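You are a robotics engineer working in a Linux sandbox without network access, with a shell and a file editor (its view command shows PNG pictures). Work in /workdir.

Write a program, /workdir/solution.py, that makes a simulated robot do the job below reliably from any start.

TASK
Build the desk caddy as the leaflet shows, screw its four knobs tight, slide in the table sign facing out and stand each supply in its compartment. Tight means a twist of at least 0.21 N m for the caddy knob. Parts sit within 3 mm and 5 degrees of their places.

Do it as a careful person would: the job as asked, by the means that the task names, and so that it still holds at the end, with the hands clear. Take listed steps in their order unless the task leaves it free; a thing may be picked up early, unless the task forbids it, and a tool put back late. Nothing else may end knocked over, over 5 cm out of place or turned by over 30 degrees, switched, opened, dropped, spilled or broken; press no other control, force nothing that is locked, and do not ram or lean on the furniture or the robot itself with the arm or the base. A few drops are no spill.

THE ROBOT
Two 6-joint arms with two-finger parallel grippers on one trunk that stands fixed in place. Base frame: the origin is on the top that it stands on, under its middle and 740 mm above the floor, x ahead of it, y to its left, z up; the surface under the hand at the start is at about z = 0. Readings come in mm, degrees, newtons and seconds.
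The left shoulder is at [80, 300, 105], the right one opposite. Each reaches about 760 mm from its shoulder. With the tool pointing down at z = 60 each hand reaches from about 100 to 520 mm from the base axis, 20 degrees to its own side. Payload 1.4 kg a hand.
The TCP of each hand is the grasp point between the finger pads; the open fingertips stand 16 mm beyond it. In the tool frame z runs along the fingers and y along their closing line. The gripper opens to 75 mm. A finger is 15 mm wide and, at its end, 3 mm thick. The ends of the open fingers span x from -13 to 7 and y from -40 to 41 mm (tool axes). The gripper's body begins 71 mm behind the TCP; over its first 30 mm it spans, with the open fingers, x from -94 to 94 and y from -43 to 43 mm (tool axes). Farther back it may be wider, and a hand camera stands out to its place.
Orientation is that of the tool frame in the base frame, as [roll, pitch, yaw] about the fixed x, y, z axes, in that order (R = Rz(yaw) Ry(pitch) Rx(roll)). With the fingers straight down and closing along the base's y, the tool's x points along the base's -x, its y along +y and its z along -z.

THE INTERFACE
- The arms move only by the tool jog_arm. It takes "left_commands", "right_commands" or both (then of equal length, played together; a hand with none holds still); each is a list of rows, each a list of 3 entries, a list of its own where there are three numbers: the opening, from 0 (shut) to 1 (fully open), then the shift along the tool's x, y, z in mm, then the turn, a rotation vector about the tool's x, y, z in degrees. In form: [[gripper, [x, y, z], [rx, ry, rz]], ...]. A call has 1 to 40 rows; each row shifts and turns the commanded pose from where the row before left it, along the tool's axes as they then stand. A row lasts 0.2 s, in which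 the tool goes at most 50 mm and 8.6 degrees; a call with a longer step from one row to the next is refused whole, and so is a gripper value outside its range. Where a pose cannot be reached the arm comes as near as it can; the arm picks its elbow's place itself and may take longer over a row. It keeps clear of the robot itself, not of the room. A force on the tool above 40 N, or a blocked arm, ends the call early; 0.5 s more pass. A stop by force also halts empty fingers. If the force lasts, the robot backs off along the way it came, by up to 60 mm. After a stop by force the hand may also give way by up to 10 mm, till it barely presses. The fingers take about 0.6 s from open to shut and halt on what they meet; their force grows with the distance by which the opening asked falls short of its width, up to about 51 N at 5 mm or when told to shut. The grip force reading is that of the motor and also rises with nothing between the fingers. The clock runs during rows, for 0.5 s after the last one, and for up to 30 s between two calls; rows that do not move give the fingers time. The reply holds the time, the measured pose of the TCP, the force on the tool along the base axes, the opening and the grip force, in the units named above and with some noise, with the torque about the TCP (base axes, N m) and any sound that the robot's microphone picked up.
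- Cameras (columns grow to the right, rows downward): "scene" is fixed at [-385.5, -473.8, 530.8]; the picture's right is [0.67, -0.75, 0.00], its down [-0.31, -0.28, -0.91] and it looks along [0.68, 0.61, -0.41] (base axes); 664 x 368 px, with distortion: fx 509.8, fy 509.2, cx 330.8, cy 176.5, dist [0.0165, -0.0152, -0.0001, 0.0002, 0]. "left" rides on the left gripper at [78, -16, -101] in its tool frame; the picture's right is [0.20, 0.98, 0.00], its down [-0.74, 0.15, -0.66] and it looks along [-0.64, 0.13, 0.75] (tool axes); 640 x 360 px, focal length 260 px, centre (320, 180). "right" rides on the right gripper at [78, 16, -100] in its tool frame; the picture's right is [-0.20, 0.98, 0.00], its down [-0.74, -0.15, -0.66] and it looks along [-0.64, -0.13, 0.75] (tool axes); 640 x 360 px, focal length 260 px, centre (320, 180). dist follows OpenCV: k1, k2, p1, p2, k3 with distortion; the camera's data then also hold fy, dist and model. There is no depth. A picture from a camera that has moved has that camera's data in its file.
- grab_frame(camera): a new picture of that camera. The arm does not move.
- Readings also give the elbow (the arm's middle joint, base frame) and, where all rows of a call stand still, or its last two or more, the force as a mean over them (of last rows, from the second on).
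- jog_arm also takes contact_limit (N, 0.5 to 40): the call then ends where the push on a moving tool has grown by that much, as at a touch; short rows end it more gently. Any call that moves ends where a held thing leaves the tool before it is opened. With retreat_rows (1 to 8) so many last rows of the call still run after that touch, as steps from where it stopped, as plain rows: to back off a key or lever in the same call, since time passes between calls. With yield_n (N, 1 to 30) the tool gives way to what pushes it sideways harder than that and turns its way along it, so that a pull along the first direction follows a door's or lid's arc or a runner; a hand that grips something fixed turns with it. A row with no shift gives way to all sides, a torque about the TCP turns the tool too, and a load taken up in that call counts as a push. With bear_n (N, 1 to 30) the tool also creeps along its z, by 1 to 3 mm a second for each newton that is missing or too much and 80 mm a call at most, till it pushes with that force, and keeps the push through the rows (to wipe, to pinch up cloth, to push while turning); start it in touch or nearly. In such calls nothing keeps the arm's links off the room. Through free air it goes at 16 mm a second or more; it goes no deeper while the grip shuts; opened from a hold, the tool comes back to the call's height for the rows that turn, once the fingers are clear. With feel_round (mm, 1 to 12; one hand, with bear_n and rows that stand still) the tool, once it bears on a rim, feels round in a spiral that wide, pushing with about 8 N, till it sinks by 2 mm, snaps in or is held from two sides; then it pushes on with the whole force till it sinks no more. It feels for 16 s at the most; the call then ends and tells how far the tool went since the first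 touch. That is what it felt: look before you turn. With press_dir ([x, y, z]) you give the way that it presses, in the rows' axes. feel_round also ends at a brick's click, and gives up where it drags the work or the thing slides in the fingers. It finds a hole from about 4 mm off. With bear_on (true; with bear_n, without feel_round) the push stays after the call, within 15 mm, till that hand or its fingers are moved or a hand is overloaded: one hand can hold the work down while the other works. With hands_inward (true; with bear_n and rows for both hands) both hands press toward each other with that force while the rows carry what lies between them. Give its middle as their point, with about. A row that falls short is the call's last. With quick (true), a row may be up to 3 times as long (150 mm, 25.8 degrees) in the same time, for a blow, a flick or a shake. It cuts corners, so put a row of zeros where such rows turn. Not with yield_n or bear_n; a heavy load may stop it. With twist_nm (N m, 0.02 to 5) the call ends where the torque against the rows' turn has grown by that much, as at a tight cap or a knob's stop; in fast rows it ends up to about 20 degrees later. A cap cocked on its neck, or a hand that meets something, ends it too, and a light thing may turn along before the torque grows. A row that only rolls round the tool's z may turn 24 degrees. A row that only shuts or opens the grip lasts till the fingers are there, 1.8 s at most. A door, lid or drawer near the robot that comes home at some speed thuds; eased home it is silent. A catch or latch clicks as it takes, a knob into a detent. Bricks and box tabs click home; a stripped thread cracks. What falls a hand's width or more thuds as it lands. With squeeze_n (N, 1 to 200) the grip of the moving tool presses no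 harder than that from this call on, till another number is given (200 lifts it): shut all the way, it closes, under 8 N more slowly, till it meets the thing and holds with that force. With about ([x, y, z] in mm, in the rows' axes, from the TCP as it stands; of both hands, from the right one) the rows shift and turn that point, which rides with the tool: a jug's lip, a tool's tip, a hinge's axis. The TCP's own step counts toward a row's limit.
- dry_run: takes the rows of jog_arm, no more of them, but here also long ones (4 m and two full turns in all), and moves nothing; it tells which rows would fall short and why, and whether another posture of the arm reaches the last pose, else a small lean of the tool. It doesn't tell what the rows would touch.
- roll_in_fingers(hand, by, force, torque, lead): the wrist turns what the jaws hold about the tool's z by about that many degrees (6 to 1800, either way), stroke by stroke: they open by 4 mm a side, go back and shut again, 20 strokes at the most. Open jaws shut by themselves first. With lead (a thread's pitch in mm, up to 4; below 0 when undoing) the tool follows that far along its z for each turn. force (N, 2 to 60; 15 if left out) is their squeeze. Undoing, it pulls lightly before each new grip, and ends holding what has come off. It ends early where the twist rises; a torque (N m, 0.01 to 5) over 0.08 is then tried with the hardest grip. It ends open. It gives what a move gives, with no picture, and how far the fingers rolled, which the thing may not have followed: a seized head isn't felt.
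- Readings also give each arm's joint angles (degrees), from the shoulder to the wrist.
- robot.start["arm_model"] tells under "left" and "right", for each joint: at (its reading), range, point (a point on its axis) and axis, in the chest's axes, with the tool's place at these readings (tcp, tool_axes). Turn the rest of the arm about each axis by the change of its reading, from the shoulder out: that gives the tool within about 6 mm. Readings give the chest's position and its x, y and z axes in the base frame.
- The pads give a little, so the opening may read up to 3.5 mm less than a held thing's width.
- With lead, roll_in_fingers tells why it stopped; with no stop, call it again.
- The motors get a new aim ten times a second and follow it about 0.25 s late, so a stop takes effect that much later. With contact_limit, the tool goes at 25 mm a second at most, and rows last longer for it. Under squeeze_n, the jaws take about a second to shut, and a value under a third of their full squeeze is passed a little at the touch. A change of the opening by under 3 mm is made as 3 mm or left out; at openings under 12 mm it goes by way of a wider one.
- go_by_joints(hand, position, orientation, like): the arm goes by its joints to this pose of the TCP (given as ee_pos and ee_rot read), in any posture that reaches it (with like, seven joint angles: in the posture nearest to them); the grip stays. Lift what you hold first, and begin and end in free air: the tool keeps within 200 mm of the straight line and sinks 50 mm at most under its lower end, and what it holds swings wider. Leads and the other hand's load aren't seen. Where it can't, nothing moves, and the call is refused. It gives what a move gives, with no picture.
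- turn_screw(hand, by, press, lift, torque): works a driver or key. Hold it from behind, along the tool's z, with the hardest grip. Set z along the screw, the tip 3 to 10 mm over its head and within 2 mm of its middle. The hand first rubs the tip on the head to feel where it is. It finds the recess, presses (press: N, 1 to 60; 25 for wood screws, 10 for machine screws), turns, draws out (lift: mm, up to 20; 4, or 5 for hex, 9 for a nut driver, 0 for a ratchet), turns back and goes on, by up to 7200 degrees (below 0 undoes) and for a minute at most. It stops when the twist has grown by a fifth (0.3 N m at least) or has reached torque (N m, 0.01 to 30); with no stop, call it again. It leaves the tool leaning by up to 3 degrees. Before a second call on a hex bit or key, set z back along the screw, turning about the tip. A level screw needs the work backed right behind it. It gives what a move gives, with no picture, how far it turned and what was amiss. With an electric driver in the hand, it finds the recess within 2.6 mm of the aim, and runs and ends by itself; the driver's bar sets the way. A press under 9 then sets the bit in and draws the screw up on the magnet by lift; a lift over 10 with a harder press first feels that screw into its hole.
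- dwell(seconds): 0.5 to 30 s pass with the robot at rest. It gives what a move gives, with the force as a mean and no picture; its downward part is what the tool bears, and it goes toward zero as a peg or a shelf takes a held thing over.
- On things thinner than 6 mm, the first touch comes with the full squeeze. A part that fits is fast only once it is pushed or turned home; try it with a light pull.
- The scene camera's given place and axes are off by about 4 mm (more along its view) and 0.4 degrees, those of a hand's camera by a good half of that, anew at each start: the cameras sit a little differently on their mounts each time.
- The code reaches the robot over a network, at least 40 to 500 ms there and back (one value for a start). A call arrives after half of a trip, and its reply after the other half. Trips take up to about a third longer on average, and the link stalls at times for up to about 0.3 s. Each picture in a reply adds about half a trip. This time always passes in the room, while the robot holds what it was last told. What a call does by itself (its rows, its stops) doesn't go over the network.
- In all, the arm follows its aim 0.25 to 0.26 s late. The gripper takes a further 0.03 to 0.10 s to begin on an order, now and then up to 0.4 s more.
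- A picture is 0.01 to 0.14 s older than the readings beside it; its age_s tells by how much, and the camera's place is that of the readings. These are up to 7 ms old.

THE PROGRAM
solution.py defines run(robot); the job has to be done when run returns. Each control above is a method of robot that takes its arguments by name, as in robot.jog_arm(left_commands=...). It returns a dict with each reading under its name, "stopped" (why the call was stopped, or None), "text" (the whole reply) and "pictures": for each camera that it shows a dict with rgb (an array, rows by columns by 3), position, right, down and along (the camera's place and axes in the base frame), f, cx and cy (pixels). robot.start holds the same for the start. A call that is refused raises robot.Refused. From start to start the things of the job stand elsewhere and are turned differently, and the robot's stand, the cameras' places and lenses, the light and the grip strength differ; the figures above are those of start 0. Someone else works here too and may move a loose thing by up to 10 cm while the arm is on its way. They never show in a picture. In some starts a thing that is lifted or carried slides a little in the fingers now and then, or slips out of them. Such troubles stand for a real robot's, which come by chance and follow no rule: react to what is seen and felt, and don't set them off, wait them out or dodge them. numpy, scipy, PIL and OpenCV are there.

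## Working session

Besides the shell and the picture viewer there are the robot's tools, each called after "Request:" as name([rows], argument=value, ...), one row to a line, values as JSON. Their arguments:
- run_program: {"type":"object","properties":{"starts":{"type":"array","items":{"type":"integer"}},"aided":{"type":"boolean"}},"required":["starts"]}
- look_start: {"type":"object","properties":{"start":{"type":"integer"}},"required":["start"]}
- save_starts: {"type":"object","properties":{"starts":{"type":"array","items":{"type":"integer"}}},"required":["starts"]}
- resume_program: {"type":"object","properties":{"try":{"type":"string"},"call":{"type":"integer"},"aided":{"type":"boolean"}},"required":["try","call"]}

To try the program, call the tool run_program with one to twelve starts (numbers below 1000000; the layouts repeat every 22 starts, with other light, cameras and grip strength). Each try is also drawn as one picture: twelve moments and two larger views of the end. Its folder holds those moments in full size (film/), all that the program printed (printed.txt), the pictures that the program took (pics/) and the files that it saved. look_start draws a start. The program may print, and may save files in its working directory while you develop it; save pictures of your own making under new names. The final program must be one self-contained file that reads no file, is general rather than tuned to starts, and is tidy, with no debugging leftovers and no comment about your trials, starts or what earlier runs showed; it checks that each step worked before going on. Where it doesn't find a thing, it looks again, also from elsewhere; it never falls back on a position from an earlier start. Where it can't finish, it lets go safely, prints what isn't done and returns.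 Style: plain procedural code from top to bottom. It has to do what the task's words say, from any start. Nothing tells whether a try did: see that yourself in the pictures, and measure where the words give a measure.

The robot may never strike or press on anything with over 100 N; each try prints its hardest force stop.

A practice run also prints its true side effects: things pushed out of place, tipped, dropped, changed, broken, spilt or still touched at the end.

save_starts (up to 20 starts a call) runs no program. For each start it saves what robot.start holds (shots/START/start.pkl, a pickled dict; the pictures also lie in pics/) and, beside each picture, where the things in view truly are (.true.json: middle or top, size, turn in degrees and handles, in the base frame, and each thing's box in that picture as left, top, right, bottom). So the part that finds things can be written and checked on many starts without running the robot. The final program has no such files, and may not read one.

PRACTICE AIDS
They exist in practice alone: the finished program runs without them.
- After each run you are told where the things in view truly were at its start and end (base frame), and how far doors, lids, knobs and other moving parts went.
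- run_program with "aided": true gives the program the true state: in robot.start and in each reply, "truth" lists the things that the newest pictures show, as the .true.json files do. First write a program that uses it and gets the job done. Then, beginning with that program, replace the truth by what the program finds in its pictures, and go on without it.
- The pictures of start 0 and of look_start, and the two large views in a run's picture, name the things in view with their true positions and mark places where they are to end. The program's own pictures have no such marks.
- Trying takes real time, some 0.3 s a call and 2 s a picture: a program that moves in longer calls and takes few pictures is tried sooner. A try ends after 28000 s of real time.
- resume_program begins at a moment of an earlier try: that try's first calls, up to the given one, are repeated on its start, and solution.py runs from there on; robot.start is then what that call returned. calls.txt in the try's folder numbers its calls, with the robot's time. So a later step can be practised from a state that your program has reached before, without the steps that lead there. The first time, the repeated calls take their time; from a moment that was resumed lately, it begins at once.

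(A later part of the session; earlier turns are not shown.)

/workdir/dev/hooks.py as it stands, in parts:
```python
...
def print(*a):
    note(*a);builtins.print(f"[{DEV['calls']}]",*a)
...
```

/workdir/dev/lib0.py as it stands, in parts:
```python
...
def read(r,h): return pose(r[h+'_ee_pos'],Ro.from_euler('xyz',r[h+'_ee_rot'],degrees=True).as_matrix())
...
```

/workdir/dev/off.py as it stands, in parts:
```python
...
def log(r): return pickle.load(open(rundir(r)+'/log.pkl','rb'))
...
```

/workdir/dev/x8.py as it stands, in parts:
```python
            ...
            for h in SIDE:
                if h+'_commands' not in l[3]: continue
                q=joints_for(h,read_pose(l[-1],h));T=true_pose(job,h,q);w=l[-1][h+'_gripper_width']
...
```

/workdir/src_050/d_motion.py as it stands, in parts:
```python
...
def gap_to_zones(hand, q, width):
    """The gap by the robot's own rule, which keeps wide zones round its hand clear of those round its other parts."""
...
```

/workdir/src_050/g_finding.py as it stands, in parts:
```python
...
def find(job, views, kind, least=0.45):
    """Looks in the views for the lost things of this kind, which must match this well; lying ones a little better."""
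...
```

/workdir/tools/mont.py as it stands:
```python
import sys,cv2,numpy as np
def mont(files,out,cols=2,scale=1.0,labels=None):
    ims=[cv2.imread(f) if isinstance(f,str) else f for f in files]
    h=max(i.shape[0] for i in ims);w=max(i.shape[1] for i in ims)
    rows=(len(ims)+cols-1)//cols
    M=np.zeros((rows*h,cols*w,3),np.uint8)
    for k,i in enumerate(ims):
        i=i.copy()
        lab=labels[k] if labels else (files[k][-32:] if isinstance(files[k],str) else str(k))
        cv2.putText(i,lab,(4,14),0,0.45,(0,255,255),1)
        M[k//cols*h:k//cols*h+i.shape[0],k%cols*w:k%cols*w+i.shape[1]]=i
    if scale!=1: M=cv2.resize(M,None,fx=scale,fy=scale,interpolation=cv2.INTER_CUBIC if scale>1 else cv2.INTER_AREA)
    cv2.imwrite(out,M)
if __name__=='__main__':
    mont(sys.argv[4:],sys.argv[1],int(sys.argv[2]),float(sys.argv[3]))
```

```bash
cd /workdir && cat src/i_skills.py && cat src/z_main.py
```

```text
# ---------------------------------------------------------------- taking and letting go

AT_GRASP = [2.2, 2.2, 2.2, 2, 2, 2.5]


def shows(job, view, thing, span):
    """Fits a standing thing to this view, looking wider if need be; tells whether it is there."""
    return locate(job, view, thing, span, 6) or locate(job, view, thing, 48, 3)


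def see(job, view, thing, span=6):
    if not shows(job, view, thing, span):
        thing["state"] = "lost"
        raise RuntimeError(f"the {thing['name']} is not where it was")


def see_held(job, view):
    thing = job["held"][view["hand"]]
    if not locate_in_hand(job, view, thing):
        raise RuntimeError(f"the {thing['name']} does not sit in the fingers as it should")


def reach_round(job, hand, thing, grasp, part):
    """Brings the open fingers to this grasp, guided by the camera; gives up if the thing stands otherwise than planned."""
    planned, lags = thing["pose"], []
    before = backed_off(job, hand, planned @ grasp, part["standoff"])
    short = inv(planned) @ backed_off(job, hand, planned @ grasp, SHORT)
    job["opening"][hand] = part["thickness"] + WAY_IN
    travel(job, hand, joints_to_reach(job, hand, before))
    for attempt in range(8):
        view = look(job, hand)
        see(job, view, thing, 6 if attempt else 28)
        at = thing["pose"] @ grasp
        if not is_near(planned, thing["pose"], 10):
            move_straight(job, hand, before)
            return False
        way = joints_to_reach(job, hand, np.array([thing["pose"] @ short, at, drawn_up(job, hand, at, thing)]))
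        if not attempt and not would_follow(job, hand, way):
            job["failed at"][hand].append(way[1])
            return False
        miss = offset(thing["pose"] @ short, view["tool"])
        note("reach miss", miss)
        if (np.abs(miss) < np.array([1.8, 1.5, 4, 1.3, 1.3, 1.3]) * (1 + attempt / 8)).all():
            move_straight(job, hand, at @ inv(view["tool"]) @ true_pose(job, hand, job["aim"][hand]), 8, 3)
            if settle(job, hand, at, AT_GRASP):
                return True
            break
        approach(job, hand, thing["pose"] @ short, lags, -8 * at[:3, Z])
    raise RuntimeError(f"the hand does not settle over the {thing['name']}")


def shut_on(job, hand, thickness, squeeze=200):
    """Shuts the fingers; tells whether they hold something of this thickness."""
    set_opening(job, hand, 0, rest=6, squeeze_n=squeeze)
    width = job["reading"][hand + "_gripper_width"]
    note("width", width, thickness)
    return max(1.2, thickness - 4) < width < thickness + 2.5


def take(job, hand, thing, grasp):
    """Picks up a standing thing, unless the hand has it already; tells whether it stood and is held as planned."""
    if job["held"][hand]:
        return True
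    if not reach_round(job, hand, thing, grasp, thing):
        return False
    view = look(job, hand)
    locate(job, view, thing)
    note("at grasp", offset(thing["pose"] @ grasp, view["tool"]))
    if not shut_on(job, hand, thing["thickness"] + askew(thing, grasp) / 6, 10 if askew(thing, grasp) > 3 else thing["squeeze"]):
        raise RuntimeError(f"the fingers missed the {thing['name']}")
    grip = flat_grip(flattened(thing, grasp), inv(thing["pose"]) @ view["tool"])
    thing.update({"state": "held", "grip": grip, "flat grip": grip, "fits": [], "taken at": thing["pose"], "tries": 0})
    job["held"][hand] = thing
    start = true_pose(job, hand, job["aim"][hand])
    move_straight(job, hand, eased(job, hand, raised(start, LIFT), start[Z, 3], -1), 8)
    move_straight(job, hand, drawn_up(job, hand, start, thing), 8, squeeze_n=thing["squeeze"])
    see_held(job, look(job, hand))
    if is_near(grip, thing["grip"], 4):
        thing["taken at"] = view["tool"] @ thing["grip"]
    return is_near(grip, thing["grip"], 8)


def note_sag(job, hand):
    """Notes how far the free hand hangs under its aim."""
    job["sag"] = -held_up(job, hand)


def open_up(job, hand, thickness):
    """Takes the push off and opens the fingers a little."""
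    carry_on(job, hand, [0, 0, held_up(job, hand) + job["sag"]])
    set_opening(job, hand, thickness + WAY_OUT, rest=3)


def let_go(job, hand):
    thing = job["held"][hand]
    open_up(job, hand, thing["thickness"])
    job["held"][hand], thing["state"] = None, "lost"
    carry_on(job, hand, [0, 0, 45], mm=12)


def set_down(job, hand, spot):
    """Puts the held thing on the table, or back in its rack."""
    thing, lags = job["held"][hand], []
    travel(job, hand, joints_to_reach(job, hand, raised(spot, 40) @ inv(thing["grip"])))
    for _ in range(3):
        see_held(job, look(job, hand))
        approach(job, hand, raised(spot, 12 + 6 * thing["rack"]) @ inv(thing["grip"]), lags, [0, 0, 10])
    note_sag(job, hand)
    if not thing["rack"]:
        carry_on(job, hand, [0, 0, (spot - true_pose(job, hand) @ thing["grip"])[Z, 3] - 5], mm=4)
    elif not slide_down(job, hand, inv(job["caddy"]["pose"]) @ spot, 18, 0, 5):
        thing["taken at"] = thing["taken at"] @ upright(*job["random"].normal(0, [2.5, 1.5]))
        raise RuntimeError(f"the {thing['name']} does not go back into its rack")
    let_go(job, hand)
    thing.update(state="loose", pose=spot, rest=thing["rests"][int(spot[Z, Z] < 0.5)])
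    see(job, look(job, hand), thing, 12)


def relay(job, hand, thing, grasp, spot):
    if take(job, hand, thing, grasp):
        set_down(job, hand, spot)


def slide_caddy(job, hand, part, grasp, goal):
    """Slides and turns the caddy on the table by one of its parts."""
    caddy = job["caddy"]
    if not reach_round(job, hand, caddy, grasp, part):
        return
    note_sag(job, hand)
    shut_on(job, hand, part["thickness"])
    path, aim = slide_path(caddy["pose"], goal), true_pose(job, hand, job["aim"][hand])
    drive(job, hand, joints_to_reach(job, hand, path @ inv(caddy["pose"]) @ aim))
    caddy["pose"] = levelled(true_pose(job, hand) @ inv(grasp), np.eye(4))
    open_up(job, hand, part["thickness"])
    carry_on(job, hand, [0, 0, 50], mm=12)
    see(job, look(job, hand), caddy, 16)


# ---------------------------------------------------------------- putting things into the caddy

SEARCH = [(0, 0), (0, 0), (0, 0.8), (0, -0.8), (0.8, 0), (-0.8, 0), (0.8, 1.4), (-0.8, -1.4)]


def from_seat(job, hand, seat, q=None):
    """How far the held thing is from its seat in the caddy, along and about the seat's axes."""
    return offset(job["caddy"]["pose"] @ seat, true_pose(job, hand, q) @ job["held"][hand]["grip"])


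def line_up(job, hand, place, lags):
    """Brings the held thing to this place over the caddy, guided by the camera."""
    thing, caddy = job["held"][hand], job["caddy"]
    for attempt in range(10):
        approach(job, hand, caddy["pose"] @ place @ inv(thing["grip"]), lags, [0, 0, 10])
        view = look(job, hand)
        see(job, view, caddy)
        see_held(job, view)
        miss = from_seat(job, hand, place)
        note("line up miss", miss)
        if (np.abs(miss) < np.array([0.9, 0.8, 2.5, 0.9, 0.9, 0.7 if has_heading(thing) else 9]) * (1 + attempt / 6)).all():
            return note_sag(job, hand)
    raise RuntimeError(f"the {thing['name']} does not settle over its seat")


def lower_to(job, hand, seat, height):
    """Leads the held thing toward this height over its seat; tells how high it has come to rest."""
    carry_on(job, hand, [0, 0, height - from_seat(job, hand, seat, job["aim"][hand])[Z] + job["sag"]], mm=4)
    note("lower", height, from_seat(job, hand, seat), job["reading"][hand + "_wrist_force"])
    return from_seat(job, hand, seat)[Z]


def jiggle(job, hand, seat, size):
    """Shifts and turns the held thing a little each way, to free it from an edge."""
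    frame, start = job["caddy"]["pose"] @ seat, true_pose(job, hand, job["aim"][hand])
    steps = size * np.array([(1, 0, 0), (0, 1, 0.4), (-1, 0, 0), (0, -1, -0.4), (0.7, 0.7, -0.4), (-0.7, -0.7, 0.4), (0.3, 0.3, 0), (0, 0, 0)])
    drive(job, hand, joints_to_reach(job, hand, np.array([frame @ upright(x, y, 0, yaw) @ inv(frame) @ start for x, y, yaw in steps])))
    note("jiggle", from_seat(job, hand, seat))
    return from_seat(job, hand, seat)[Z]


def slide_down(job, hand, seat, start, end, slack):
    """Leads the held thing down between two heights, freeing it where it catches; tells whether it got there."""
    for height in np.linspace(start, end, int((start - end) / 9) + 2)[1:]:
        reached = lower_to(job, hand, seat, height - 3 * (height == end))
        allowed = height + (slack if height == end else max(slack, 3.5))
        for size in (1.3, 2.5, 4):
            if reached > allowed:
                reached = jiggle(job, hand, seat, size)
        if reached > allowed:
            return False
    return True


def enter_level(job, hand, seat, lags, _):
    entry = job["held"][hand]["entry"]
    line_up(job, hand, raised(seat, entry + 3), lags)
    return lower_to(job, hand, seat, entry - 7) < entry - 3.5


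def enter_by_corner(job, hand, seat, lags, end):
    """Dips one corner of a plate into its groove, pushes it home there and brings the other corner down."""
    plate = job["held"][hand]
    half, mouth = plate["model"]["bounds"][1][X], raised(seat, plate["entry"])

    def place(x, y, z, slant, yaw):
        tilt = end * slant * np.degrees(np.arcsin(4 / half))
        return mouth @ pose([end * (half + x), y, z], spin(Z, yaw) @ spin(Y, tilt)) @ pose([-end * half, 0, 0])

    def postures(keys):
        return joints_to_reach(job, hand, job["caddy"]["pose"] @ np.array([place(*key) for key in keys]) @ inv(plate["grip"]))

    def lead(*keys):
        """Leads the plate through these places; tells the heights of its two corners over the mouth."""
        steps = [k for a, b in zip(keys, keys[1:]) for k in np.linspace(a, b, int(np.abs(np.subtract(a, b)).max() / 1.5) + 3)[1:]]
        drive(job, hand, postures(steps) + usual_lag(lags))
        corners = apply(inv(job["caddy"]["pose"] @ mouth) @ true_pose(job, hand) @ plate["grip"], np.outer([end, -end], [half, 0, 0]))
        note("corners", corners[0, X] * end - half, corners[:, Y], corners[:, Z], job["reading"][hand + "_wrist_force"])
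        return corners[:, Z]

    room, other_room = (joint_room(postures([(0, 0, z, slant, 0) for z in (-6, 13)])).min() for slant in (1, -1))
    if room < min(other_room, 3):
        end = -end
    over, dipped, level = (-1.8, 0, 3, 1, 0), (-1.8, 0, -5.5, 1, 0), (2.5, 0, -6, 0, 0)
    line_up(job, hand, place(*over), lags)
    if lead(over, dipped)[0] > -3 and lead(dipped, (-1.8, 3, -5.5, 1, 0), (-1.8, -3, -5.5, 1, 0), dipped)[0] > -3:
        return False
    if lead(dipped, (3, 0, -6, 1, 0), level).max() > -3:
        lead(level, (2.5, 0, -6, 0, 2.2), (2.5, 0, -6, 0, -2.2), level)
    return lead(level, (0, 0, -9, 0, 0)).max() < -3.5


def insert(job, hand, seat):
    """Feels for the mouth of the seat and slides the held thing in."""
    thing, lags = job["held"][hand], []
    for attempt, (x, y) in enumerate(SEARCH):
        enter = enter_by_corner if thing["rack"] else enter_level
        if (enter(job, hand, seat @ upright(x, y), lags, (-1) ** attempt)
                and slide_down(job, hand, seat, thing["entry"] - 9, thing["release"], thing["slack"] + 0.4 * attempt)):
            return
        lower_to(job, hand, seat, thing["entry"] + 12)
    raise RuntimeError(f"the {thing['name']} does not go in")


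def is_seated(job, view, thing, place):
    """Tells whether the view shows the thing at this place in the caddy."""
    expected = job["caddy"]["pose"] @ place
    bodies = [dict(thing, pose=expected)] + scene(job, view, dict(thing, pose=expected))[1:]
    share = fit(view, bodies, [1, 1, 4, 1, 1, 1 if has_heading(thing) else 1e-3], stages=ROUGH_TO_FINE[1:])
    miss = offset(expected, bodies[0]["pose"])
    note("seated", thing["name"], share, colour_share(view, bodies), miss)
    return share > 0.3 and colour_match(view, bodies, share) > 0.3 and np.abs(miss).max() < 4.5


def check_seated(job, hand, thing, place):
    """Looks whether the thing that was let go sits at this place in the caddy, also from other sides."""
    view = look(job, hand)
    for _ in range(3):
        if shows(job, view, job["caddy"], 12) and is_seated(job, view, thing, place):
            return
        view, = look_over(job, hand, apply(job["caddy"]["pose"], CADDY_OUTLINE), 1, [view]) or [view]
    raise RuntimeError(f"the {thing['name']} does not sit in its seat")


def build_in(job, thing, seat, state):
    thing.update(state=state, seat=seat)
    job["caddy"]["model"] = joined([(BASE, np.eye(4))] + [(t["model"], t["seat"]) for t in job["things"] if is_in(t)])


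def build(job, hand, thing, grasp, seat):
    """Takes a thing, puts it into its seat and checks that it is there."""
    caddy, threaded = job["caddy"], bool(thing["swing"])
    if not take(job, hand, thing, grasp):
        return
    travel(job, hand, joints_to_reach(job, hand, caddy["pose"] @ raised(seat, waiting_height(job, thing)) @ inv(thing["grip"])))
    planned, grip = caddy["pose"], thing["grip"]
    view = look(job, hand)
    see(job, view, caddy, 16)
    see_held(job, view)
    if not (is_near(planned, caddy["pose"], 15) and is_near(grip, thing["grip"], 8)):
        return
    checkpoint(job, "over the seat " + thing["name"])
    thing["tries"] += 1
    move_straight(job, hand, caddy["pose"] @ raised(seat, thing["entry"] + 16) @ inv(thing["grip"]), 15)
    (start_thread if threaded else insert)(job, hand, seat)
    let_go(job, hand)
    check_seated(job, hand, thing, raised(seat, THREAD * threaded))
    build_in(job, thing, seat, "started" if threaded else "built")


# ---------------------------------------------------------------- screwing the knobs

THREAD, PULL, FREE_TURNS, MOST_TURNS = 6.0, 11, 5.6, 9
IDLE_TWIST, SNUG, TIGHT, JAMMED = 0.08, 0.12, 0.29, 0.7
AT_KNOB = [2.2, 2.2, 1.5, 2, 2, 4]


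def twist_on(job, hand):
    return job["reading"][hand + "_moment"][Z]


def turn_round(job, hand, start, angles, force=0, middle=np.zeros(3), **options):
    """Turns the aim from start through these clockwise angles round a point of the tool; tells whether a twist ended that."""
    axis = pose(apply(start, middle))
    path = pressing(job, hand, axis @ pose(R=spin(Z, -angles)) @ inv(axis) @ start, force)
    grown = drive(job, hand, path[np.minimum.accumulate(may_take(hand, path, job["reading"][hand + "_gripper_width"], 2))], **options)
    note("turn", angles[-1], grown, twist_on(job, hand), job["reading"][hand + "_wrist_force"], job["reading"][hand + "_gripper_width"], (inv(job["caddy"]["pose"]) @ true_pose(job, hand))[Z, 3] - RIM - 0.6, job["reading"][hand + "_moment"][:2], np.cross((job["caddy"]["pose"] - start)[:3, 3], [0, 0, force * 0.0006])[:2], offset(start, true_pose(job, hand)))
    return grown


def angles_up_to(degrees, step):
    return np.linspace(0, degrees, int(degrees / step + 1.99))


def comes_along(job, hand, seat):
    """Pulls lightly at the held knob; tells whether the caddy rises with it, or at least is not seen to stay."""
    caddy, knob = job["caddy"], job["held"][hand]
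    for pull in (PULL, 2 * PULL):
        lower_to(job, hand, seat, THREAD + pull)
        view, fits = look(job, hand), []
        for rise in (0, pull / 2):
            seen = dict(caddy, pose=raised(caddy["pose"], rise))
            share = fit(view, [seen] + scene(job, view, caddy)[1:], [4, 4, 8, 3, 3, 3])
            fits.append((share, offset(seen["pose"] @ seat, knob["pose"])[Z]))
        note("pull", np.array(fits).ravel())
        if max(fits)[0] < 0.45 or max(fits)[1] < THREAD + pull / 2:
            return True
    return False


def start_thread(job, hand, seat):
    """Sets the knob on its stud, gives it a first turn and tries whether the thread has caught."""
    knob = job["held"][hand]
    line_up(job, hand, raised(seat, knob["entry"] + 4), [])
    lower_to(job, hand, seat, THREAD - 4)
    jiggle(job, hand, seat, 1.8)
    knob.update(state="threaded", seat=seat, turned=-knob["swing"][-1], idle=[IDLE_TWIST], twists=[0], pulls=0)
    turn_round(job, hand, true_pose(job, hand, job["aim"][hand]), angles_up_to(knob["turned"], STROKE_STEP)[1:], middle=knob["grip"][:3, 3])
    if not comes_along(job, hand, seat):
        knob["state"] = "held"
        raise RuntimeError("the knob's thread has not caught")
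    lower_to(job, hand, seat, THREAD - 1)


def is_tight(knob):
    """Whether the knob has borne enough twist; a little less will do once it has been pulled at several times."""
    twists = sorted(knob["twists"])
    return max(np.mean(twists[-3:]), twists[-1] - 0.06) > TIGHT - 0.02 * np.clip(knob["pulls"] - 2, 0, 2)


def pull_tight(job, hand, knob, start):
    """Turns a snug knob on in small steps and notes the twist beyond that of idle turning; tells whether it is snug indeed."""
    idle = max(IDLE_TWIST, np.median(knob["idle"]))
    for step in range(10):
        turn_round(job, hand, start, 3.5 * (step + np.array([0, 0.5, 1])), min(15 + knob["pulls"], PRESS))
        knob["twists"].append(twist_on(job, hand) - idle)
        if is_tight(knob):
            break
    note("PULLED", np.array(knob["twists"][-step - 1:]), idle)
    snug = max(knob["twists"][-step - 1:]) > SNUG
    knob["pulls"] += snug
    return snug


def tighten(job, hand, knob, grasps):
    """Turns a knob through these grasps, stroke by stroke, till it is snug, and then pulls it tight."""
    caddy, stroke, snug = job["caddy"], STROKE_STEP * (len(grasps) - 1), knob["pulls"] > 0
    if not reach_round(job, hand, caddy, grasps[0], knob):
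        return
    while settle(job, hand, caddy["pose"] @ grasps[0], AT_KNOB):
        if knob["turned"] > MOST_TURNS * 360:
            raise RuntimeError("the knob does not come tight")
        if not shut_on(job, hand, knob["thickness"]):
            build_in(job, knob, None, "lost")
            raise RuntimeError("the knob is not on its stud")
        start = true_pose(job, hand, job["aim"][hand])
        if snug:
            snug = pull_tight(job, hand, knob, start)
        elif knob["turned"] + stroke < FREE_TURNS * 360:
            snug = turn_round(job, hand, start, angles_up_to(stroke, 3 * STROKE_STEP), 4, quick=True, twist_nm=JAMMED)
            knob["idle"].append(twist_on(job, hand))
        else:
            turn_round(job, hand, start, np.zeros(1), 11)
            snug = turn_round(job, hand, start, angles_up_to(stroke, STROKE_STEP)[1:], 11, twist_nm=SNUG)
        angle = wrap(yaw_of(start @ inv(true_pose(job, hand))) - 150) + 150
        knob["turned"] += max(30, angle)
        move_straight(job, hand, turned(start, -angle), 12, 8, rest=0)
        job["opening"][hand] = knob["thickness"] + WAY_IN + 8
        if is_tight(knob):
            knob["state"] = "built"
            drive(job, hand, [], rest=3)
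            break
        back = np.r_[[angle] * 3, np.linspace(angle, 0, int(abs(angle) / 22) + 2)]
        drive(job, hand, joints_to_reach(job, hand, raised(turned(start, -back), 1)), quick=True)
        see(job, look(job, hand), caddy, 12)
    carry_on(job, hand, [0, 0, 45], mm=12)
    see(job, look(job, hand), caddy, 12)
# ---------------------------------------------------------------- the job

def new_job(robot):
    caddy = dict(name="caddy", model=BASE, rest=np.eye(4), signs=np.zeros(1), rack=False, margin=0, state="lost")
    job = {"robot": robot, "reading": robot.start, "random": np.random.default_rng(0), "troubles": 0,
           "caddy": caddy, "things": [caddy] + [dict(kind, state="lost", missing=False) for kind in KINDS for _ in range(kind["count"])],
           "racks": [], "far edge": ([0], [NEAREST_LEAFLET]), "back wall": 600, "side edges": (-NEAREST_WALL, NEAREST_WALL),
           "floor": OVER_EVERYTHING, "hands": list(SIDE), "at work": None, "held": dict.fromkeys(SIDE),
           "error": dict.fromkeys(SIDE, arm_error(0 * USUAL_ERRORS)), "tint": dict.fromkeys(SIDE, USUAL_TINT),
           "opening": dict.fromkeys(SIDE, 75), "lead": dict.fromkeys(SIDE, np.zeros(6)), "aim known": dict.fromkeys(SIDE, False),
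           "failed at": {hand: [] for hand in SIDE}, "aim": {}, "mount": {}}
    for hand in SIDE:
        picture = robot.start["pictures"][hand]
        axes = Rotation.from_matrix(np.array([picture["right"], picture["down"], picture["along"]]).T).as_matrix()
        job["mount"][hand] = inv(read_pose(robot.start, hand)) @ pose(picture["position"], axes)
        job["aim"][hand] = motor_joints(job, hand)
    return job


def attempt(job, action, *arguments):
    """Runs an action and recovers from a mishap; tells whether it went without one."""
    try:
        action(job, *arguments)
        return True
    except (RuntimeError, job["robot"].Refused) as trouble:
        print("Trouble:", trouble)
        if action is not recover:
            attempt(job, recover)
        return False


def recover(job):
    """After a mishap, notes whether the hand still has its thing, lets go of anything else and lifts the hand clear."""
    hand = job["at work"]
    if hand:
        job["failed at"][hand].append(job["aim"][hand])
        thing, width = job["held"][hand], job["reading"][hand + "_gripper_width"]
        if thing and width < max(1.2, thing["thickness"] - 5):
            job["held"][hand], thing["state"] = None, "lost"
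        elif thing and thing["state"] == "threaded":
            job["held"][hand] = None
            build_in(job, thing, thing["seat"], "started")
        if not job["held"][hand] and job["opening"][hand] == 0 and width > 1.2:
            set_opening(job, hand, width + WAY_OUT, rest=3)
        start = true_pose(job, hand, job["aim"][hand])
        path = straight_path(job, hand, start, raised(start, np.clip(150 - start[Z, 3], 5, 70)), 10)
        drive(job, hand, path[np.minimum.accumulate(joint_room(path)) > 1])


def advance(job, things):
    """Does the next action toward building in one of these things; a lost one is looked for at once and again at last."""
    for thing in [job["caddy"]] + things:
        if thing["state"] == "lost" and (thing is job["caddy"] or not thing["missing"] or all(t["missing"] for t in things)):
            thing["missing"] = True
            search(job, thing)
        thing["missing"] = thing["state"] == "lost"
    for thing in pushed_aside(job):
        thing["state"] = "lost"
        search(job, thing)
    action, plan = choose(job, [t for t in things if t["state"] != "lost"])
    action(job, *plan)


def do_step(job, kinds):
    """Builds in all things of these kinds, trying again after mishaps; tells whether they are all in."""
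    names, job["troubles"], job["failed at"] = [kind["name"] for kind in kinds], 0, {hand: [] for hand in SIDE}
    for _ in range(60):
        left = [t for t in job["things"] if t["name"] in names and t["state"] != "built"]
        if not left or job["troubles"] > 8:
            break
        checkpoint(job, "before " + left[0]["name"])
        job["troubles"] += not attempt(job, advance, left)
    return not left


def put_away(job, hand):
    """Sets down what the hand still holds."""
    spots = free_spots(job, job["held"][hand], 300)
    tools = spots @ inv(job["held"][hand]["grip"])
    set_down(job, hand, spots[strain(job, hand, np.stack([tools, raised(tools, 50)], 1), 50).argmin()])


def finish_job(job):
    """Frees and parks the hands; a plate that does not go back into its rack is left on the table."""
    for hand in sorted(SIDE, key=lambda hand: hand != job["at work"]):
        for tries in range(4):
            if job["held"][hand]:
                if tries > 1:
                    job["held"][hand].update(rack=False, rests=[np.eye(4)])
                attempt(job, put_away, hand)
        any(attempt(job, park, hand) for _ in range(2))
    left = [t["name"] for t in job["things"][1:] if t["state"] != "built"]
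    print("Not done: " + ", ".join(left) if left else "The caddy is built and filled.")


def run(robot):
    job = new_job(robot)
    if any(attempt(job, survey) for _ in range(3)):
        for kinds in STEPS:
            if not do_step(job, kinds):
                break
    finish_job(job)
```

```bash
cd /workdir && cat dev/off.py dev/x2.py dev/m1.py tools/ed.py tools/nt.sh
```

```text
import glob,sys,pickle
sys.path.insert(0,'/workdir/tools')
from mont import mont
for f in sorted(glob.glob('/workdir/src/*.py')): exec(compile(open(f).read(),f,'exec'))
np.set_printoptions(precision=2,suppress=True,linewidth=190)
def note(*a): print(*[round(float(x),2) if isinstance(x,(float,np.floating)) else x for x in a])
def checkpoint(*a): pass
def rundir(r): return sorted(glob.glob(f'/workdir/runs/{r}*'))[0]
def log(r): return pickle.load(open(rundir(r)+'/log.pkl','rb'))
def ck(r,c): return pickle.load(open(rundir(r)+f'/ck_{c}.pkl','rb'))
def toview(d):
    rgb=cv2.imdecode(d['png'],1);v=dict(rgb=rgb,like=colour_maps(rgb,d.get('tint',USUAL_TINT)),focal=d['f'],centre=d['c'],camera=d['camera'],hand=d['hand'],joints=d['joints'],tool=d['tool'],fingers=finger_model(d['width']),things=d['things'],width=d['width'])
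    v['free']=d['free'] if 'free' in d else open_view(dict(mount={d['hand']:inv(d['tool'])@d['camera']},held={d['hand']:None}),d['hand'],d['width']);return v
def views(r,calls=None): return {l[1]:toview(l[2]) for l in log(r) if l[0]=='view' and (calls is None or l[1] in calls)}
def draw(view,bodies=(),s=2,crop=None,gamma=.8):
    im=cv2.resize(np.clip(255*(view['rgb']/255)**gamma,0,255).astype(np.uint8)[...,::-1],None,fx=s,fy=s,interpolation=cv2.INTER_CUBIC)
    for n,b in enumerate(bodies):
        E=visible_edges(view,[b]+[c for c in bodies if c is not b]) if len(b['model']['points']) else None
        for p,N in zip((project(view,apply(b['pose'],E['points']))+.5)*s-.5,E['normals']):
            t=np.array([N[1],-N[0]])*s*.4;cv2.line(im,tuple(np.round((p-t)*8).astype(int)),tuple(np.round((p+t)*8).astype(int)),(255,0,255),1,cv2.LINE_AA,3)
    im=im[::-1,::-1].copy()
    if crop: x,y,a,b=crop;im=im[max(0,int((y-b)*s)):int((y+b)*s),max(0,int((x-a)*s)):int((x+a)*s)].copy()
    return im
def classes(view):
    pal=np.array([[120,160,120],[120,190,230],[30,70,140],[0,0,255],[0,255,255],[0,255,0],[255,0,0],[200,200,0],[255,255,255],[0,140,255],[255,0,160],[60,60,60],[0,0,0]],float)
    M=view['like'].astype(float);return (pal[M.argmax(0)]*M.max(0)[...,None]).astype(np.uint8)[::-1,::-1].copy()
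class Fake:
    def __init__(s,n): s.start=pickle.load(open(f'/workdir/shots/{n}/start.pkl','rb'))
def pfit(builder,p0,cases,rounds=4,prior=2.0,leeway=(3,3,3,2,2,2)):
    """cases: [view,pose,other bodies]; fits the builder's parameters and every pose"""
    from scipy.spatial import cKDTree
    p=np.array(p0,float);n=len(p)
    for it in range(rounds):
        M=builder(*p);P=[builder(*(p+.1*e)) for e in np.eye(n)];H=np.eye(n)/prior**2;g=(np.array(p0)-p)/prior**2;res=[]
        for c in cases:
            v=c[0];b=dict(model=M,pose=c[1]);B=[b]+c[2];fit(v,B,leeway,stages=ROUGH_TO_FINE[(0 if it==0 else 3):]);c[1]=b['pose']
            E=visible_edges(v,B);px=project(v,apply(b['pose'],E['points']));sh,cl=match_by_contrast(v,px,E,2.5 if it<rounds-2 else 1.5)
            w=cl/(1+(sh/.7)**2);J=[]
            def allpts(m):
                eye=apply(inv(b['pose']),v['camera'][:3,3]);pts=[m['points']];ds=[m['directions']]
                for x,y,r,z0,z1,_ in m['cylinders']:
                    dx,dy=eye[:2]-(x,y)
                    if np.hypot(dx,dy)>1.2*r and z1-z0>=2:
                        hs=spaced(z0,z1,m['step'])[:,None]*[0,0,1]
                        for a in np.arctan2(dy,dx)+np.arccos(r/np.hypot(dx,dy))*np.array([1,-1]): pts.append([x+r*np.cos(a),y+r*np.sin(a),0]+hs);ds.append(np.tile([0,0,1.],(len(hs),1)))
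                return np.vstack(pts),np.vstack(ds)
            A,D=allpts(M);d0=D[cKDTree(A).query(E['points'])[1]]
            for m in P:
                A2,D2=allpts(m);k=cKDTree(np.c_[A2,10*D2]).query(np.c_[E['points'],10*d0])[1];dl=A2[k]-E['points'];dl-=(dl*(d0+D2[k])/2).sum(1)[:,None]*(d0+D2[k])/2;dl[np.linalg.norm(dl,axis=1)>.3]=0
                J.append(((project(v,apply(b['pose'],E['points']+dl))-px)*E['normals']).sum(1)/.1)
            for e in np.eye(6): J.append(((project(v,apply(nudge(b['pose'],.01*e),E['points']))-px)*E['normals']).sum(1)/.01)
            J=np.array(J).T;A_=J.T@(J*w[:,None])*4;A_[n:,n:]+=np.diag(1/np.square(leeway));b_=J.T@(w*sh)*4
            K=A_[:n,n:]@np.linalg.inv(A_[n:,n:]);H+=A_[:n,:n]-K@A_[n:,:n];g+=b_[:n]-K@b_[n:];res.append(np.sqrt((w*sh**2).sum()/w.sum()))
        p=p+np.linalg.solve(H,g);print(p,'sd',np.sqrt(np.diag(np.linalg.inv(H))),'rms',np.mean(res).round(2))
    return p
def th(v,n): return next(t for t in v['things'] if t['name']==n)
def fing(v): return dict(model=v['fingers'],pose=v['tool'])
import json
def old_survey(r):
    job=pickle.load(open(sorted(glob.glob(rundir(r)+'/ck_*.pkl'))[0],'rb'));V=[]
    for c,v in views(r).items():
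        if v['width']<5 and v['joints'][3]<100 and v['hand'] in (job['hands'] if len(job['hands'])==2 else ['left']): v['call']=c;place_camera(job,v);V.append(v)
    job['tint']={}
    for h in {v['hand'] for v in V}: measure_tint(job,[v for v in V if v['hand']==h])
    return job,V
def true_things(n):
    out={}
    for f in glob.glob(f'/workdir/shots/{n}/**/*.true.json',recursive=True):
        d=json.load(open(f))
        for t in (d if isinstance(d,list) else d['things']): out[t['name'],tuple(np.round(t['centre']))]=t
    return list(out.values())
def ortho(V,step=2.5):
    P=table_places(step);F=P.reshape(-1,3);acc=np.zeros(P.shape);W=np.zeros(P.shape[:2])
    for v in V:
        w=(sight_of(v['camera'],v['free'],F).reshape(P.shape[:2]))**3;acc+=w[...,None]*sample(v['rgb'],project(v,P));W+=w
    return (acc/(W[...,None]+1e-9))[::-1,::-1,::-1].astype(np.uint8).copy()
def run_truth(r):
    out={}
    for l in log(r):
        if l[0]=='call':
            for t in l[4].get('truth') or []: out[t['name'],tuple(np.round(t['centre']))]=t
    return list(out.values())
def report(job,tr):
    pairs=[]
    for t in job['things']:
        key=t['name'].split()[0].replace('caddy','base');c=[u for u in tr if key in u['name'] and (key!='glue' or t['name'] in u['name'])]
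        if t['state']=='lost': print('  LOST',t['name'],[u['centre'] for u in c]);continue
        if not c: print('  ?',t['name'],t['pose'][:2,3]);continue
        pairs.append((t,min(c,key=lambda u:np.linalg.norm(t['pose'][:2,3]-u['centre'][:2]))))
    A=np.array([t['pose'][:3,3] for t,u in pairs]);B=np.array([u['centre'] for t,u in pairs])
    x=least_squares(lambda x:(apply(upright(x[0],x[1],0,x[2]),A)-B)[:,:2].ravel(),[0,0,0.],loss='cauchy',f_scale=4).x;D=np.linalg.norm((apply(upright(x[0],x[1],0,x[2]),A)-B)[:,:2],axis=1);print('  frame',x,'median',np.median(D).round(1))
    for (t,u),d in zip(pairs,D):
        a=wrap(yaw_of(t['pose'])+x[2]-u['yaw'],360 if len(t['signs'])>1 else 180) if has_heading(t) else 0
        if d>10 or abs(a)>8: print('  OFF',t['name'],t['pose'][:2,3],u['centre'],round(d),round(a),t['signs'])
def relinked(job):
    for t in job['things'][1:]: t.update({a:b for a,b in [k for k in KINDS if k['name']==t['name']][0].items() if a!='signs'})
    return job
def last_ck(r,call):
    return relinked(ck(r,max(c for c in (int(f.split('_')[-1][:-4]) for f in glob.glob(rundir(r)+'/ck_*.pkl')) if c<=call)))
def gaps_by_term(job,hand,q,width):
    q=q[None];(c,r),(L,lr)=arm_balls(job,hand,q,width);out=[]
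    for nm,C,R in (('hand',c,r),('link',L,lr)):
        for t in standing_things(job)+job['racks']:
            g=[gap_to_thing(t,C[:,i:i+1],R[i:i+1])[0] for i in range(len(R))];out.append((min(g),nm,int(np.argmin(g)),t.get('name','rack')))
        out+=[(gap_to_room(job,C,R)[0],nm,'room'),(gap_to_balls(C,R,MAST_BALLS[:,:3],MAST_BALLS[:,3])[0],nm,'mast')]
        for k,(a,b) in enumerate(arm_balls(job,other(hand),PARKED,75)): out.append((gap_to_balls(C,R,a,b)[0],nm,'parked',k))
    out+=[(gap_to_balls(c,r,COLUMN_BALLS[:,:3],COLUMN_BALLS[:,3])[0],'column'),(gap_to_balls(c,r,L[:,:5],lr[:5])[0],'self')]
    return [(round(float(o[0]),1),)+o[1:] for o in sorted(out,key=lambda o:o[0])[:5]]
exec(open('/workdir/dev/off.py').read())
r,a,b,h=sys.argv[1],int(sys.argv[2]),int(sys.argv[3]),sys.argv[4]
for l in log(r):
    if l[0]=='call' and a<=l[1]<=b:
        rd=l[-1] if isinstance(l[-1],dict) else None
        t=rd and rd.get('text','')
        extra=''
        if t and ('out of reach' in t or 'fall short' in t): extra=t[:330].replace('\n',' | ')
        if rd and rd.get(h+'_joint angles'):
            q=np.delete(rd[h+'_joint angles'],2); print(l[1],l[2],q, rd.get(h+'_ee_pos'),'zones',gap_to_zones(h,q,rd[h+'_gripper_width']).round(1),extra)
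        elif extra: print(l[1],l[2],extra)
def relink(job):
    job.setdefault('lead',dict.fromkeys(SIDE,np.zeros(6)));job.setdefault('aim known',dict.fromkeys(SIDE,False));job.setdefault('barred',{h:[] for h in SIDE})
    for t in job['things']+job['racks']: t.setdefault('margin',0);t.setdefault('missing',False)
    for t in job['things']: t.setdefault('twists',[0])
    for t in job['things'][1:]:
        k=[k for k in KINDS if k['name']==t['name']][0]
        t.update({a:b for a,b in k.items() if a!='signs'})
    job['caddy']['model']=joined([(BASE,np.eye(4))]+[(t['model'],t['seat']) for t in job['things'] if is_in(t)]) if any(is_in(t) for t in job['things']) else BASE
def main(robot):
    job=new_job(Spy(robot)) if STATE is None else restore(robot)
    if STATE is not None: relink(job)
    if STATE is not None or any(attempt(job,survey) for _ in range(3)):
        for kinds in STEPS[:globals().get('LAST',99)]:
            if not do_step(job,kinds): break
    finish_job(job)
def sub(f,a,b):
    f='/workdir/src/'+f;s=open(f).read();assert s.count(a)==1,(f,s.count(a),a[:70]);open(f,'w').write(s.replace(a,b))
def cut(f,a,b,new):
    f='/workdir/src/'+f;s=open(f).read();i=s.index(a);j=s.index(b,i) if b else len(s);open(f,'w').write(s[:i]+new+s[j:])
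A,B,K,C,D,L,F,G,P,S,M='a_geometry.py b_models.py bb_kinds.py c_vision.py d_motion.py e_looking.py f_survey.py g_finding.py h_planning.py i_skills.py z_main.py'.split()
#!/bin/bash
# nt.sh RUNDIR FROM TO [exclude pattern] : notes between two calls
awk -v a=$2 -v b=$3 '{c=substr($1,2)+0; if(c>=a&&c<=b) print}' /workdir/runs/$1/notes.txt | grep -v -E "${4:-^$}" | sed -E 's/  +/ /g; s/\[ /[/g; s/ \]/]/g' | cut -c1-${5:-150}
```

```bash
cd /workdir && for r in 050_start387 050_start377 050_start390; do echo == $r; grep "choice\|Trouble" runs/$r/notes.txt | awk -F'[][ ]' '$2>=650' | cut -c1-140 | head -40; done
```

```text
== 050_start387
[664 1022s] choice tightening_plans tighten right knob 26
[730 1141s] Trouble: a pose is out of reach
[732 1145s] choice tightening_plans tighten right knob 25
[754 1191s] Trouble: a pose is out of reach
[756 1194s] choice tightening_plans tighten right knob 24
[773 1214s] Trouble: a pose is out of reach
[775 1217s] choice tightening_plans tighten right knob 25
[785 1227s] Trouble: a pose is out of reach
[787 1231s] choice tightening_plans tighten right knob 24
[804 1250s] Trouble: a pose is out of reach
[806 1254s] choice tightening_plans tighten right knob 24
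[829 1280s] choice building_plans build right knob 0.0 [ 54.  -54.   72.6] 135.0
[862 1335s] choice tightening_plans tighten right knob 34
[930 1472s] choice building_plans build right knob 0.0 [54.  54.  72.6] 105.0
[961 1524s] choice tightening_plans tighten left knob 34
[1037 1674s] choice tightening_plans tighten left knob 33
[1059 1701s] choice building_plans build left table sign 15.0 [  0.   -58.45  38.  ] -180.0
[1092 1745s] choice building_plans build right glue bottle 30.0 [25. 25. 10.] -15.0
[1130 1805s] choice building_plans build right crayon tube 30.0 [-25. -25.  10.] 0.0
[1165 1856s] choice building_plans build right glue stick 30.0 [ 25. -25.  10.] 60.0
[1198 1916s] choice building_plans build left pencil tube 30.0 [-25.  25.  10.] 0.0
== 050_start377
[661 982s] choice building_plans build left knob 0.0 [-54.  -54.   72.6] 0.0
[692 1025s] choice tightening_plans tighten left knob 34
[712 1059s] choice tightening_plans tighten left knob 34
[775 1174s] choice building_plans build left knob 0.0 [ 54.  -54.   72.6] 180.0
[812 1220s] choice tightening_plans tighten left knob 35
[888 1362s] choice tightening_plans tighten left knob 35
[904 1380s] choice building_plans slide_caddy left blue wall 10.0 [208.54 239.3   -0.2 ] 78.22
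[917 1418s] choice building_plans build left knob 0.0 [54.  54.  72.6] -90.0
[947 1455s] choice tightening_plans tighten left knob 10
[958 1470s] Trouble: stopped in row 7 (left hand): the arm was blocked (arm near the robot's body)
[959 1471s] choice tightening_plans tighten left knob 10
[971 1485s] Trouble: stopped in row 7 (left hand): the arm was blocked (arm near the robot's body)
[972 1487s] choice tightening_plans tighten left knob 10
[985 1501s] Trouble: stopped in row 7 (left hand): the arm was blocked (arm near the robot's body)
[986 1503s] choice tightening_plans tighten left knob 10
[998 1517s] Trouble: stopped in row 8 (left hand): the arm was blocked (arm near the robot's body)
[999 1519s] choice tightening_plans tighten left knob 10
[1012 1533s] Trouble: stopped in row 7 (left hand): the arm was blocked (arm near the robot's body)
[1013 1535s] choice tightening_plans tighten left knob 10
[1026 1550s] Trouble: stopped in row 7 (left hand): the arm was blocked (arm near the robot's body)
[1027 1552s] choice tightening_plans tighten left knob 10
[1032 1555s] choice tightening_plans slide_caddy left blue wall 10.0 [228.35 237.02  -1.44] 70.01
[1045 1574s] choice tightening_plans tighten left knob 17
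[1157 1771s] choice building_plans build left table sign 0.0 [  0.   -58.45  38.  ] -180.0
[1188 1814s] choice building_plans slide_caddy left yellow wall 10.0 [237.97 231.08   0.17] -120.0
[1201 1843s] choice building_plans build left glue bottle 15.0 [25. 25. 10.] 15.0
[1232 1886s] choice building_plans slide_caddy left yellow wall 10.0 [237.7  231.31  -0.95] -168.04
[1247 1935s] choice building_plans build left crayon tube 30.0 [-25. -25.  10.] 15.0
[1283 1999s] choice clearing_plans slide_caddy left yellow wall 10.0 [277.95 194.77  -0.33] -166.7
[1296 2044s] choice building_plans relay left glue stick 45.0 [186.81 -46.78   0.  ] -70.05
[1330 2104s] choice building_plans build left glue stick 30.0 [ 25. -25.  10.] -150.0
[1366 2176s] choice building_plans relay right pencil tube 15.0 [113.13  67.78   0.  ] 129.91
[1394 2231s] choice building_plans build left pencil tube 30.0 [-25.  25.  10.] 120.0
== 050_start390
[714 1233s] choice building_plans build left knob 0.0 [54.  54.  72.6] 30.0
[721 1249s] choice building_plans build left knob 0.0 [54.  54.  72.6] 45.0
[753 1298s] choice tightening_plans tighten left knob 26
[809 1408s] Trouble: a pose is out of reach
[811 1411s] choice tightening_plans tighten left knob 24
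[857 1488s] choice clearing_plans slide_caddy right green wall 10.0 [174.8  -11.27  -0.64] -55.15
[875 1536s] choice building_plans relay left knob 40.0 [369.44 -23.06   0.  ] 62.01
[881 1552s] choice building_plans relay right knob 40.0 [ 331.83 -352.41    0.  ] -27.34
[902 1596s] Trouble: something is in the hand's way
[903 1598s] choice building_plans relay right knob 40.49 [344.12  43.56   0.  ] 28.32
[916 1621s] choice building_plans build right knob 0.0 [-54.  -54.   72.6] 105.0
[948 1676s] choice tightening_plans tighten right knob 18
[1068 1894s] choice building_plans slide_caddy right green wall 10.0 [148.45 -34.82  -0.87] -37.42
[1082 1915s] choice building_plans build right table sign 0.0 [  0.   -58.45  38.  ] 0.0
[1110 1958s] choice building_plans build right glue bottle 15.0 [25. 25. 10.] -150.0
[1143 2005s] choice building_plans slide_caddy right blue wall 10.0 [150.12 -32.58  -1.67] 154.62
[1156 2042s] choice building_plans build right crayon tube 30.0 [-25. -25.  10.] 165.0
[1269 2286s] Trouble: the crayon tube does not go in
[1270 2288s] choice building_plans relay right crayon tube 31.18 [331.88 -44.82   0.  ] 45.18
[1284 2321s] choice building_plans build left crayon tube 30.0 [-25. -25.  10.] 165.0
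[1327 2399s] choice building_plans relay right glue stick 15.0 [303.38   3.64   0.  ] 35.86
[1356 2459s] choice building_plans build left glue stick 30.0 [ 25. -25.  10.] -60.0
[1393 2515s] choice building_plans build right pencil tube 30.0 [-25.  25.  10.] 0.0
```

```bash
cd /workdir && python3 dev/x2.py 050_start387 722 745 left | cut -c1-420; python3 dev/x2.py 050_start377 950 972 left | cut -c1-420
```

```text
723 jog_arm [-15.2 -30.1  84.3  75.1  90.1  -0.2] [262.0, 355.6, 339.6] zones 119.2 
724 jog_arm [-15.2 -30.1  84.3  75.1  90.1  -0.2] [262.0, 355.5, 339.6] zones 119.2 
725 jog_arm [-15.2 -30.1  84.3  75.1  90.1  -0.2] [262.0, 355.5, 339.6] zones 119.2 
726 jog_arm [-15.2 -30.1  84.3  75.1  90.1  -0.2] [261.8, 355.5, 339.5] zones 119.2 
728 jog_arm [-15.2 -30.1  84.3  75.1  90.1  -0.3] [261.8, 355.6, 339.5] zones 119.1 
729 jog_arm [-15.2 -30.1  84.3  75.1  90.1  -0.3] [261.8, 355.6, 339.5] zones 119.1 
730 jog_arm [-15.2 -30.1  84.3  75.1  90.1  -0.3] [261.8, 355.6, 339.5] zones 119.1 t: 1141.1 | left_ee_pos: [261.8, 355.6, 339.5] | left_ee_rot: [179.6, 50.8, -165.2] | left_wrist_force: [0.1, -0.3, 0.5] | left_moment: [-0.04, 0.01, 0.01] | left_gripper_width: 55.8 | left_finger_force: 0.1 | left_joint angles: [-15.2, -30.1, 0.0, 84.3, 75.1, 90.1, -0.3] | left_elbow: [-49.0, 269.9, 332.8] | right_ee_pos: [108.6, -25
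731 jog_arm [-15.2 -30.1  84.3  75.1  90.1  -0.3] [261.8, 355.6, 339.5] zones 119.1 
732 jog_arm [-15.2 -30.1  84.3  75.1  90.1  -0.3] [261.8, 355.6, 339.5] zones 119.1 
733 go_by_joints [-15.2 -30.1  84.3  75.1  90.1  -0.3] [261.8, 355.5, 339.5] zones 119.1 
735 jog_arm [-15.2 -30.1  84.3  75.1  90.1  -0.3] [261.8, 355.6, 339.5] zones 119.1 
738 jog_arm [-15.2 -30.1  84.3  75.1  90.1  -0.3] [261.7, 355.6, 339.5] zones 119.1 
740 jog_arm [-15.2 -30.1  84.3  75.1  90.1  -0.3] [261.7, 355.6, 339.5] zones 119.1 
741 jog_arm [-15.2 -30.1  84.3  75.1  90.1  -0.3] [261.7, 355.6, 339.5] zones 119.1 
742 jog_arm [-15.2 -30.1  84.3  75.1  90.1  -0.3] [261.7, 355.6, 339.5] zones 119.1 
743 jog_arm [-15.2 -30.1  84.3  75.   90.1  -0.3] [261.7, 355.6, 339.6] zones 119.4 
744 jog_arm [-15.2 -30.1  84.3  75.   90.1  -0.3] [261.8, 355.5, 339.6] zones 119.4 
745 jog_arm [-15.2 -30.1  84.3  75.   90.1  -0.3] [261.7, 355.6, 339.6] zones 119.4 
952 jog_arm [-19.3 -36.4 131.   82.6  93.3  60.3] [166.1, 307.0, 114.8] zones 13.7 
954 jog_arm [-25.6 -35.3 135.9  78.3  89.7  54.5] [164.4, 309.4, 93.9] zones 7.4 
955 jog_arm [-25.6 -35.3 135.9  78.3  89.7  54.6] [164.5, 309.4, 93.9] zones 17.4 
956 jog_arm [ -7.8 -29.2 133.3  74.7  89.5   9.9] [165.1, 305.2, 92.9] zones 11.4 
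957 jog_arm [ -8.1 -29.2 133.2  75.   89.3   9.8] [164.6, 305.0, 93.5] zones 11.2 
958 jog_arm [-15.9 -30.8 134.3  76.   89.5  28.7] [162.9, 305.7, 92.4] zones 13.7 
959 jog_arm [-15.2 -29.3 122.1  86.1  89.5  28.9] [166.8, 305.3, 142.4] zones 30.7 
960 go_by_joints [-15.8 -29.3 122.2  86.1  89.4  28.8] [166.7, 306.3, 142.2] zones 30.2 
962 jog_arm [-19.8 -36.2 127.6  85.6  93.2  60.2] [165.3, 307.4, 129.2] zones 16.7 
965 jog_arm [-19.9 -36.7 130.8  83.1  93.3  60. ] [164.4, 307.6, 116.2] zones 12.8 
967 jog_arm [-25.3 -35.6 136.1  78.5  89.5  55.1] [163.5, 307.4, 93.5] zones 6.6 
968 jog_arm [-24.8 -35.3 136.2  78.4  89.6  55. ] [163.9, 307.0, 93.0] zones 16.0 
969 jog_arm [ -7.5 -28.9 133.5  75.   89.6   9.8] [163.4, 304.8, 92.1] zones 10.3 
970 jog_arm [ -7.7 -28.9 133.4  75.2  89.4   9.9] [162.6, 304.6, 92.4] zones 10.6 
971 jog_arm [-15.8 -31.1 134.3  76.4  89.7  28.9] [161.6, 305.5, 93.3] zones 12.3 
972 jog_arm [-15.6 -29.6 121.8  86.9  89.7  28.9] [164.6, 306.0, 144.3] zones 29.4 
```

```bash
cd /workdir && python3 - <<'E'
exec(open('/workdir/dev/off.py').read())
for r,h,calls in (('050_start387','right',range(722,732)),('050_start387','right',range(750,756)),('050_start390','left',range(804,811)),('050_start377','left',range(954,959))):
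    for l in log(r):
        if l[0]=='call' and l[1] in calls:
            rd=l[-1]
            if isinstance(rd,dict) and rd.get(h+'_joint angles'):
                q=np.delete(rd[h+'_joint angles'],2);t=rd['text']
                kw={k:(len(v) if 'commands' in k else v) for k,v in l[3].items()} if isinstance(l[3],dict) else ''
                i=t.find('out of reach')
                print(l[1],l[2],kw,q,rd[h+'_ee_pos'],rd[h+'_gripper_width'],gap_to_zones(h,q,rd[h+'_gripper_width']).round(1),t[max(0,i-120):i+200].replace('\n',' | ') if i>0 else '')
    print()
E
```

```text
723 jog_arm {'right_commands': 6, 'squeeze_n': 200} [ 86.6   5.9 104.   68.4  89.5 -53.4] [110.7, -23.5, 99.3] 26.7 17.7 
724 jog_arm {'right_commands': 11, 'quick': True, 'twist_nm': 0.7} [ 70.7  -3.2 113.9  67.3  90.1 105.6] [111.2, -25.6, 98.4] 26.7 58.0 
725 jog_arm {'right_commands': 1} [ 70.5  -3.2 113.8  67.1  90.  105.4] [112.4, -24.7, 99.0] 26.7 59.3 
726 jog_arm {'right_commands': 13, 'quick': True} [ 86.4   5.8 103.5  68.7  89.2 -53.6] [111.0, -22.8, 101.5] 55.8 19.2 
728 jog_arm {'right_commands': 2} [ 86.4   5.7 104.4  68.2  89.2 -53. ] [110.3, -25.1, 98.4] 55.8 18.1 
729 jog_arm {'right_commands': 6, 'squeeze_n': 200} [ 86.4   5.7 104.4  68.2  89.3 -53. ] [110.6, -25.0, 98.4] 26.4 18.2 
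730 jog_arm {'right_commands': 2} [ 86.5   5.8 104.5  68.1  88.8 -53. ] [108.6, -25.0, 97.3] 26.4 16.8 orce: 53.1 | right_joint angles: [86.5, 5.8, 0.0, 104.5, 68.1, 88.8, -53.0] | right_elbow: [62.9, -254.1, 368.0] | right hand out of reach, approached as far as the arm can: row 1 (row 1: the arm would meet the robot's body; short by 4.0 mm and 1.0 degrees) | right joints allow a turn about the tool's z of: [180.0, -60.0] | ches
731 jog_arm {'right_commands': 3} [ 86.5   6.  105.2  67.9  87.9 -53. ] [105.7, -27.4, 93.1] 38.4 14.6 

750 jog_arm {'right_commands': 1} [ 70.3  -0.1 111.1  66.6  89.2  76.7] [108.2, -31.0, 97.6] 26.7 29.9 
751 jog_arm {'right_commands': 12, 'quick': True} [ 86.1   6.  104.1  68.8  89.2 -48.3] [109.1, -29.3, 98.6] 55.8 19.7 
753 jog_arm {'right_commands': 6, 'squeeze_n': 200} [ 86.1   6.  104.2  68.9  89.1 -48.3] [108.9, -30.1, 98.1] 26.4 19.4 
754 jog_arm {'right_commands': 5} [ 86.2   6.1 104.3  68.8  88.6 -48.3] [107.0, -30.0, 96.9] 26.4 18.1 orce: 52.8 | right_joint angles: [86.2, 6.1, 0.0, 104.3, 68.8, 88.6, -48.3] | right_elbow: [62.9, -251.8, 368.1] | right hand out of reach, approached as far as the arm can: row 2 (row 2: the arm would meet the robot's body; short by 6.0 mm and 1.0 degrees) | right joints allow a turn about the tool's z of: [180.0, 0.0] | chest 
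755 jog_arm {'right_commands': 3} [ 86.1   6.4 104.8  68.8  87.5 -48.5] [103.6, -31.9, 92.8] 38.4 16.2 

804 jog_arm {'left_commands': 1} [ 88.2   6.6 102.6  68.   89.4 -55.7] [103.6, 12.2, 102.0] 26.4 10.9 
805 jog_arm {'left_commands': 13, 'quick': True} [ 72.1  -0.9 110.6  66.4  89.5 100.4] [107.1, 9.2, 104.5] 55.5 51.3 
807 jog_arm {'left_commands': 3} [ 72.3  -0.6 110.7  66.3  89.8  97.7] [105.9, 11.5, 101.4] 55.5 45.3 
808 jog_arm {'left_commands': 6, 'squeeze_n': 200} [ 72.3  -0.5 110.7  66.2  89.8  97.5] [105.9, 11.4, 101.2] 27.0 45.1 
809 jog_arm {'left_commands': 11, 'quick': True, 'twist_nm': 0.7} [ 88.6   5.9 103.5  67.2  88.8 -55.3] [99.4, 13.8, 101.1] 27.0 7.9 er_force: 52.3 | left_joint angles: [88.6, 5.9, 0.0, 103.5, 67.2, 88.8, -55.3] | left_elbow: [61.2, 253.1, 368.0] | left hand out of reach, approached as far as the arm can: row 10 (row 10: the arm would meet the robot's body; short by 0.0 mm and 5.0 degrees) | right_ee_pos: [261.8, -356.0, 339.3] | right_ee_rot: [-179.7, 50.8, 
810 jog_arm {'left_commands': 3} [ 88.8   5.8 104.   67.2  88.  -55.2] [96.4, 15.4, 98.7] 38.8 5.1 

954 jog_arm {'left_commands': 4} [-25.6 -35.3 135.9  78.3  89.7  54.5] [164.4, 309.4, 93.9] 47.9 7.4 
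955 jog_arm {'left_commands': 6, 'squeeze_n': 200} [-25.6 -35.3 135.9  78.3  89.7  54.6] [164.5, 309.4, 93.9] 26.2 17.4 
956 jog_arm {'left_commands': 5, 'quick': True, 'twist_nm': 0.7} [ -7.8 -29.2 133.3  74.7  89.5   9.9] [165.1, 305.2, 92.9] 26.2 11.4 
957 jog_arm {'left_commands': 1} [ -8.1 -29.2 133.2  75.   89.3   9.8] [164.6, 305.0, 93.5] 26.2 11.2 
958 jog_arm {'left_commands': 8, 'quick': True} [-15.9 -30.8 134.3  76.   89.5  28.7] [162.9, 305.7, 92.4] 55.5 13.7 
```

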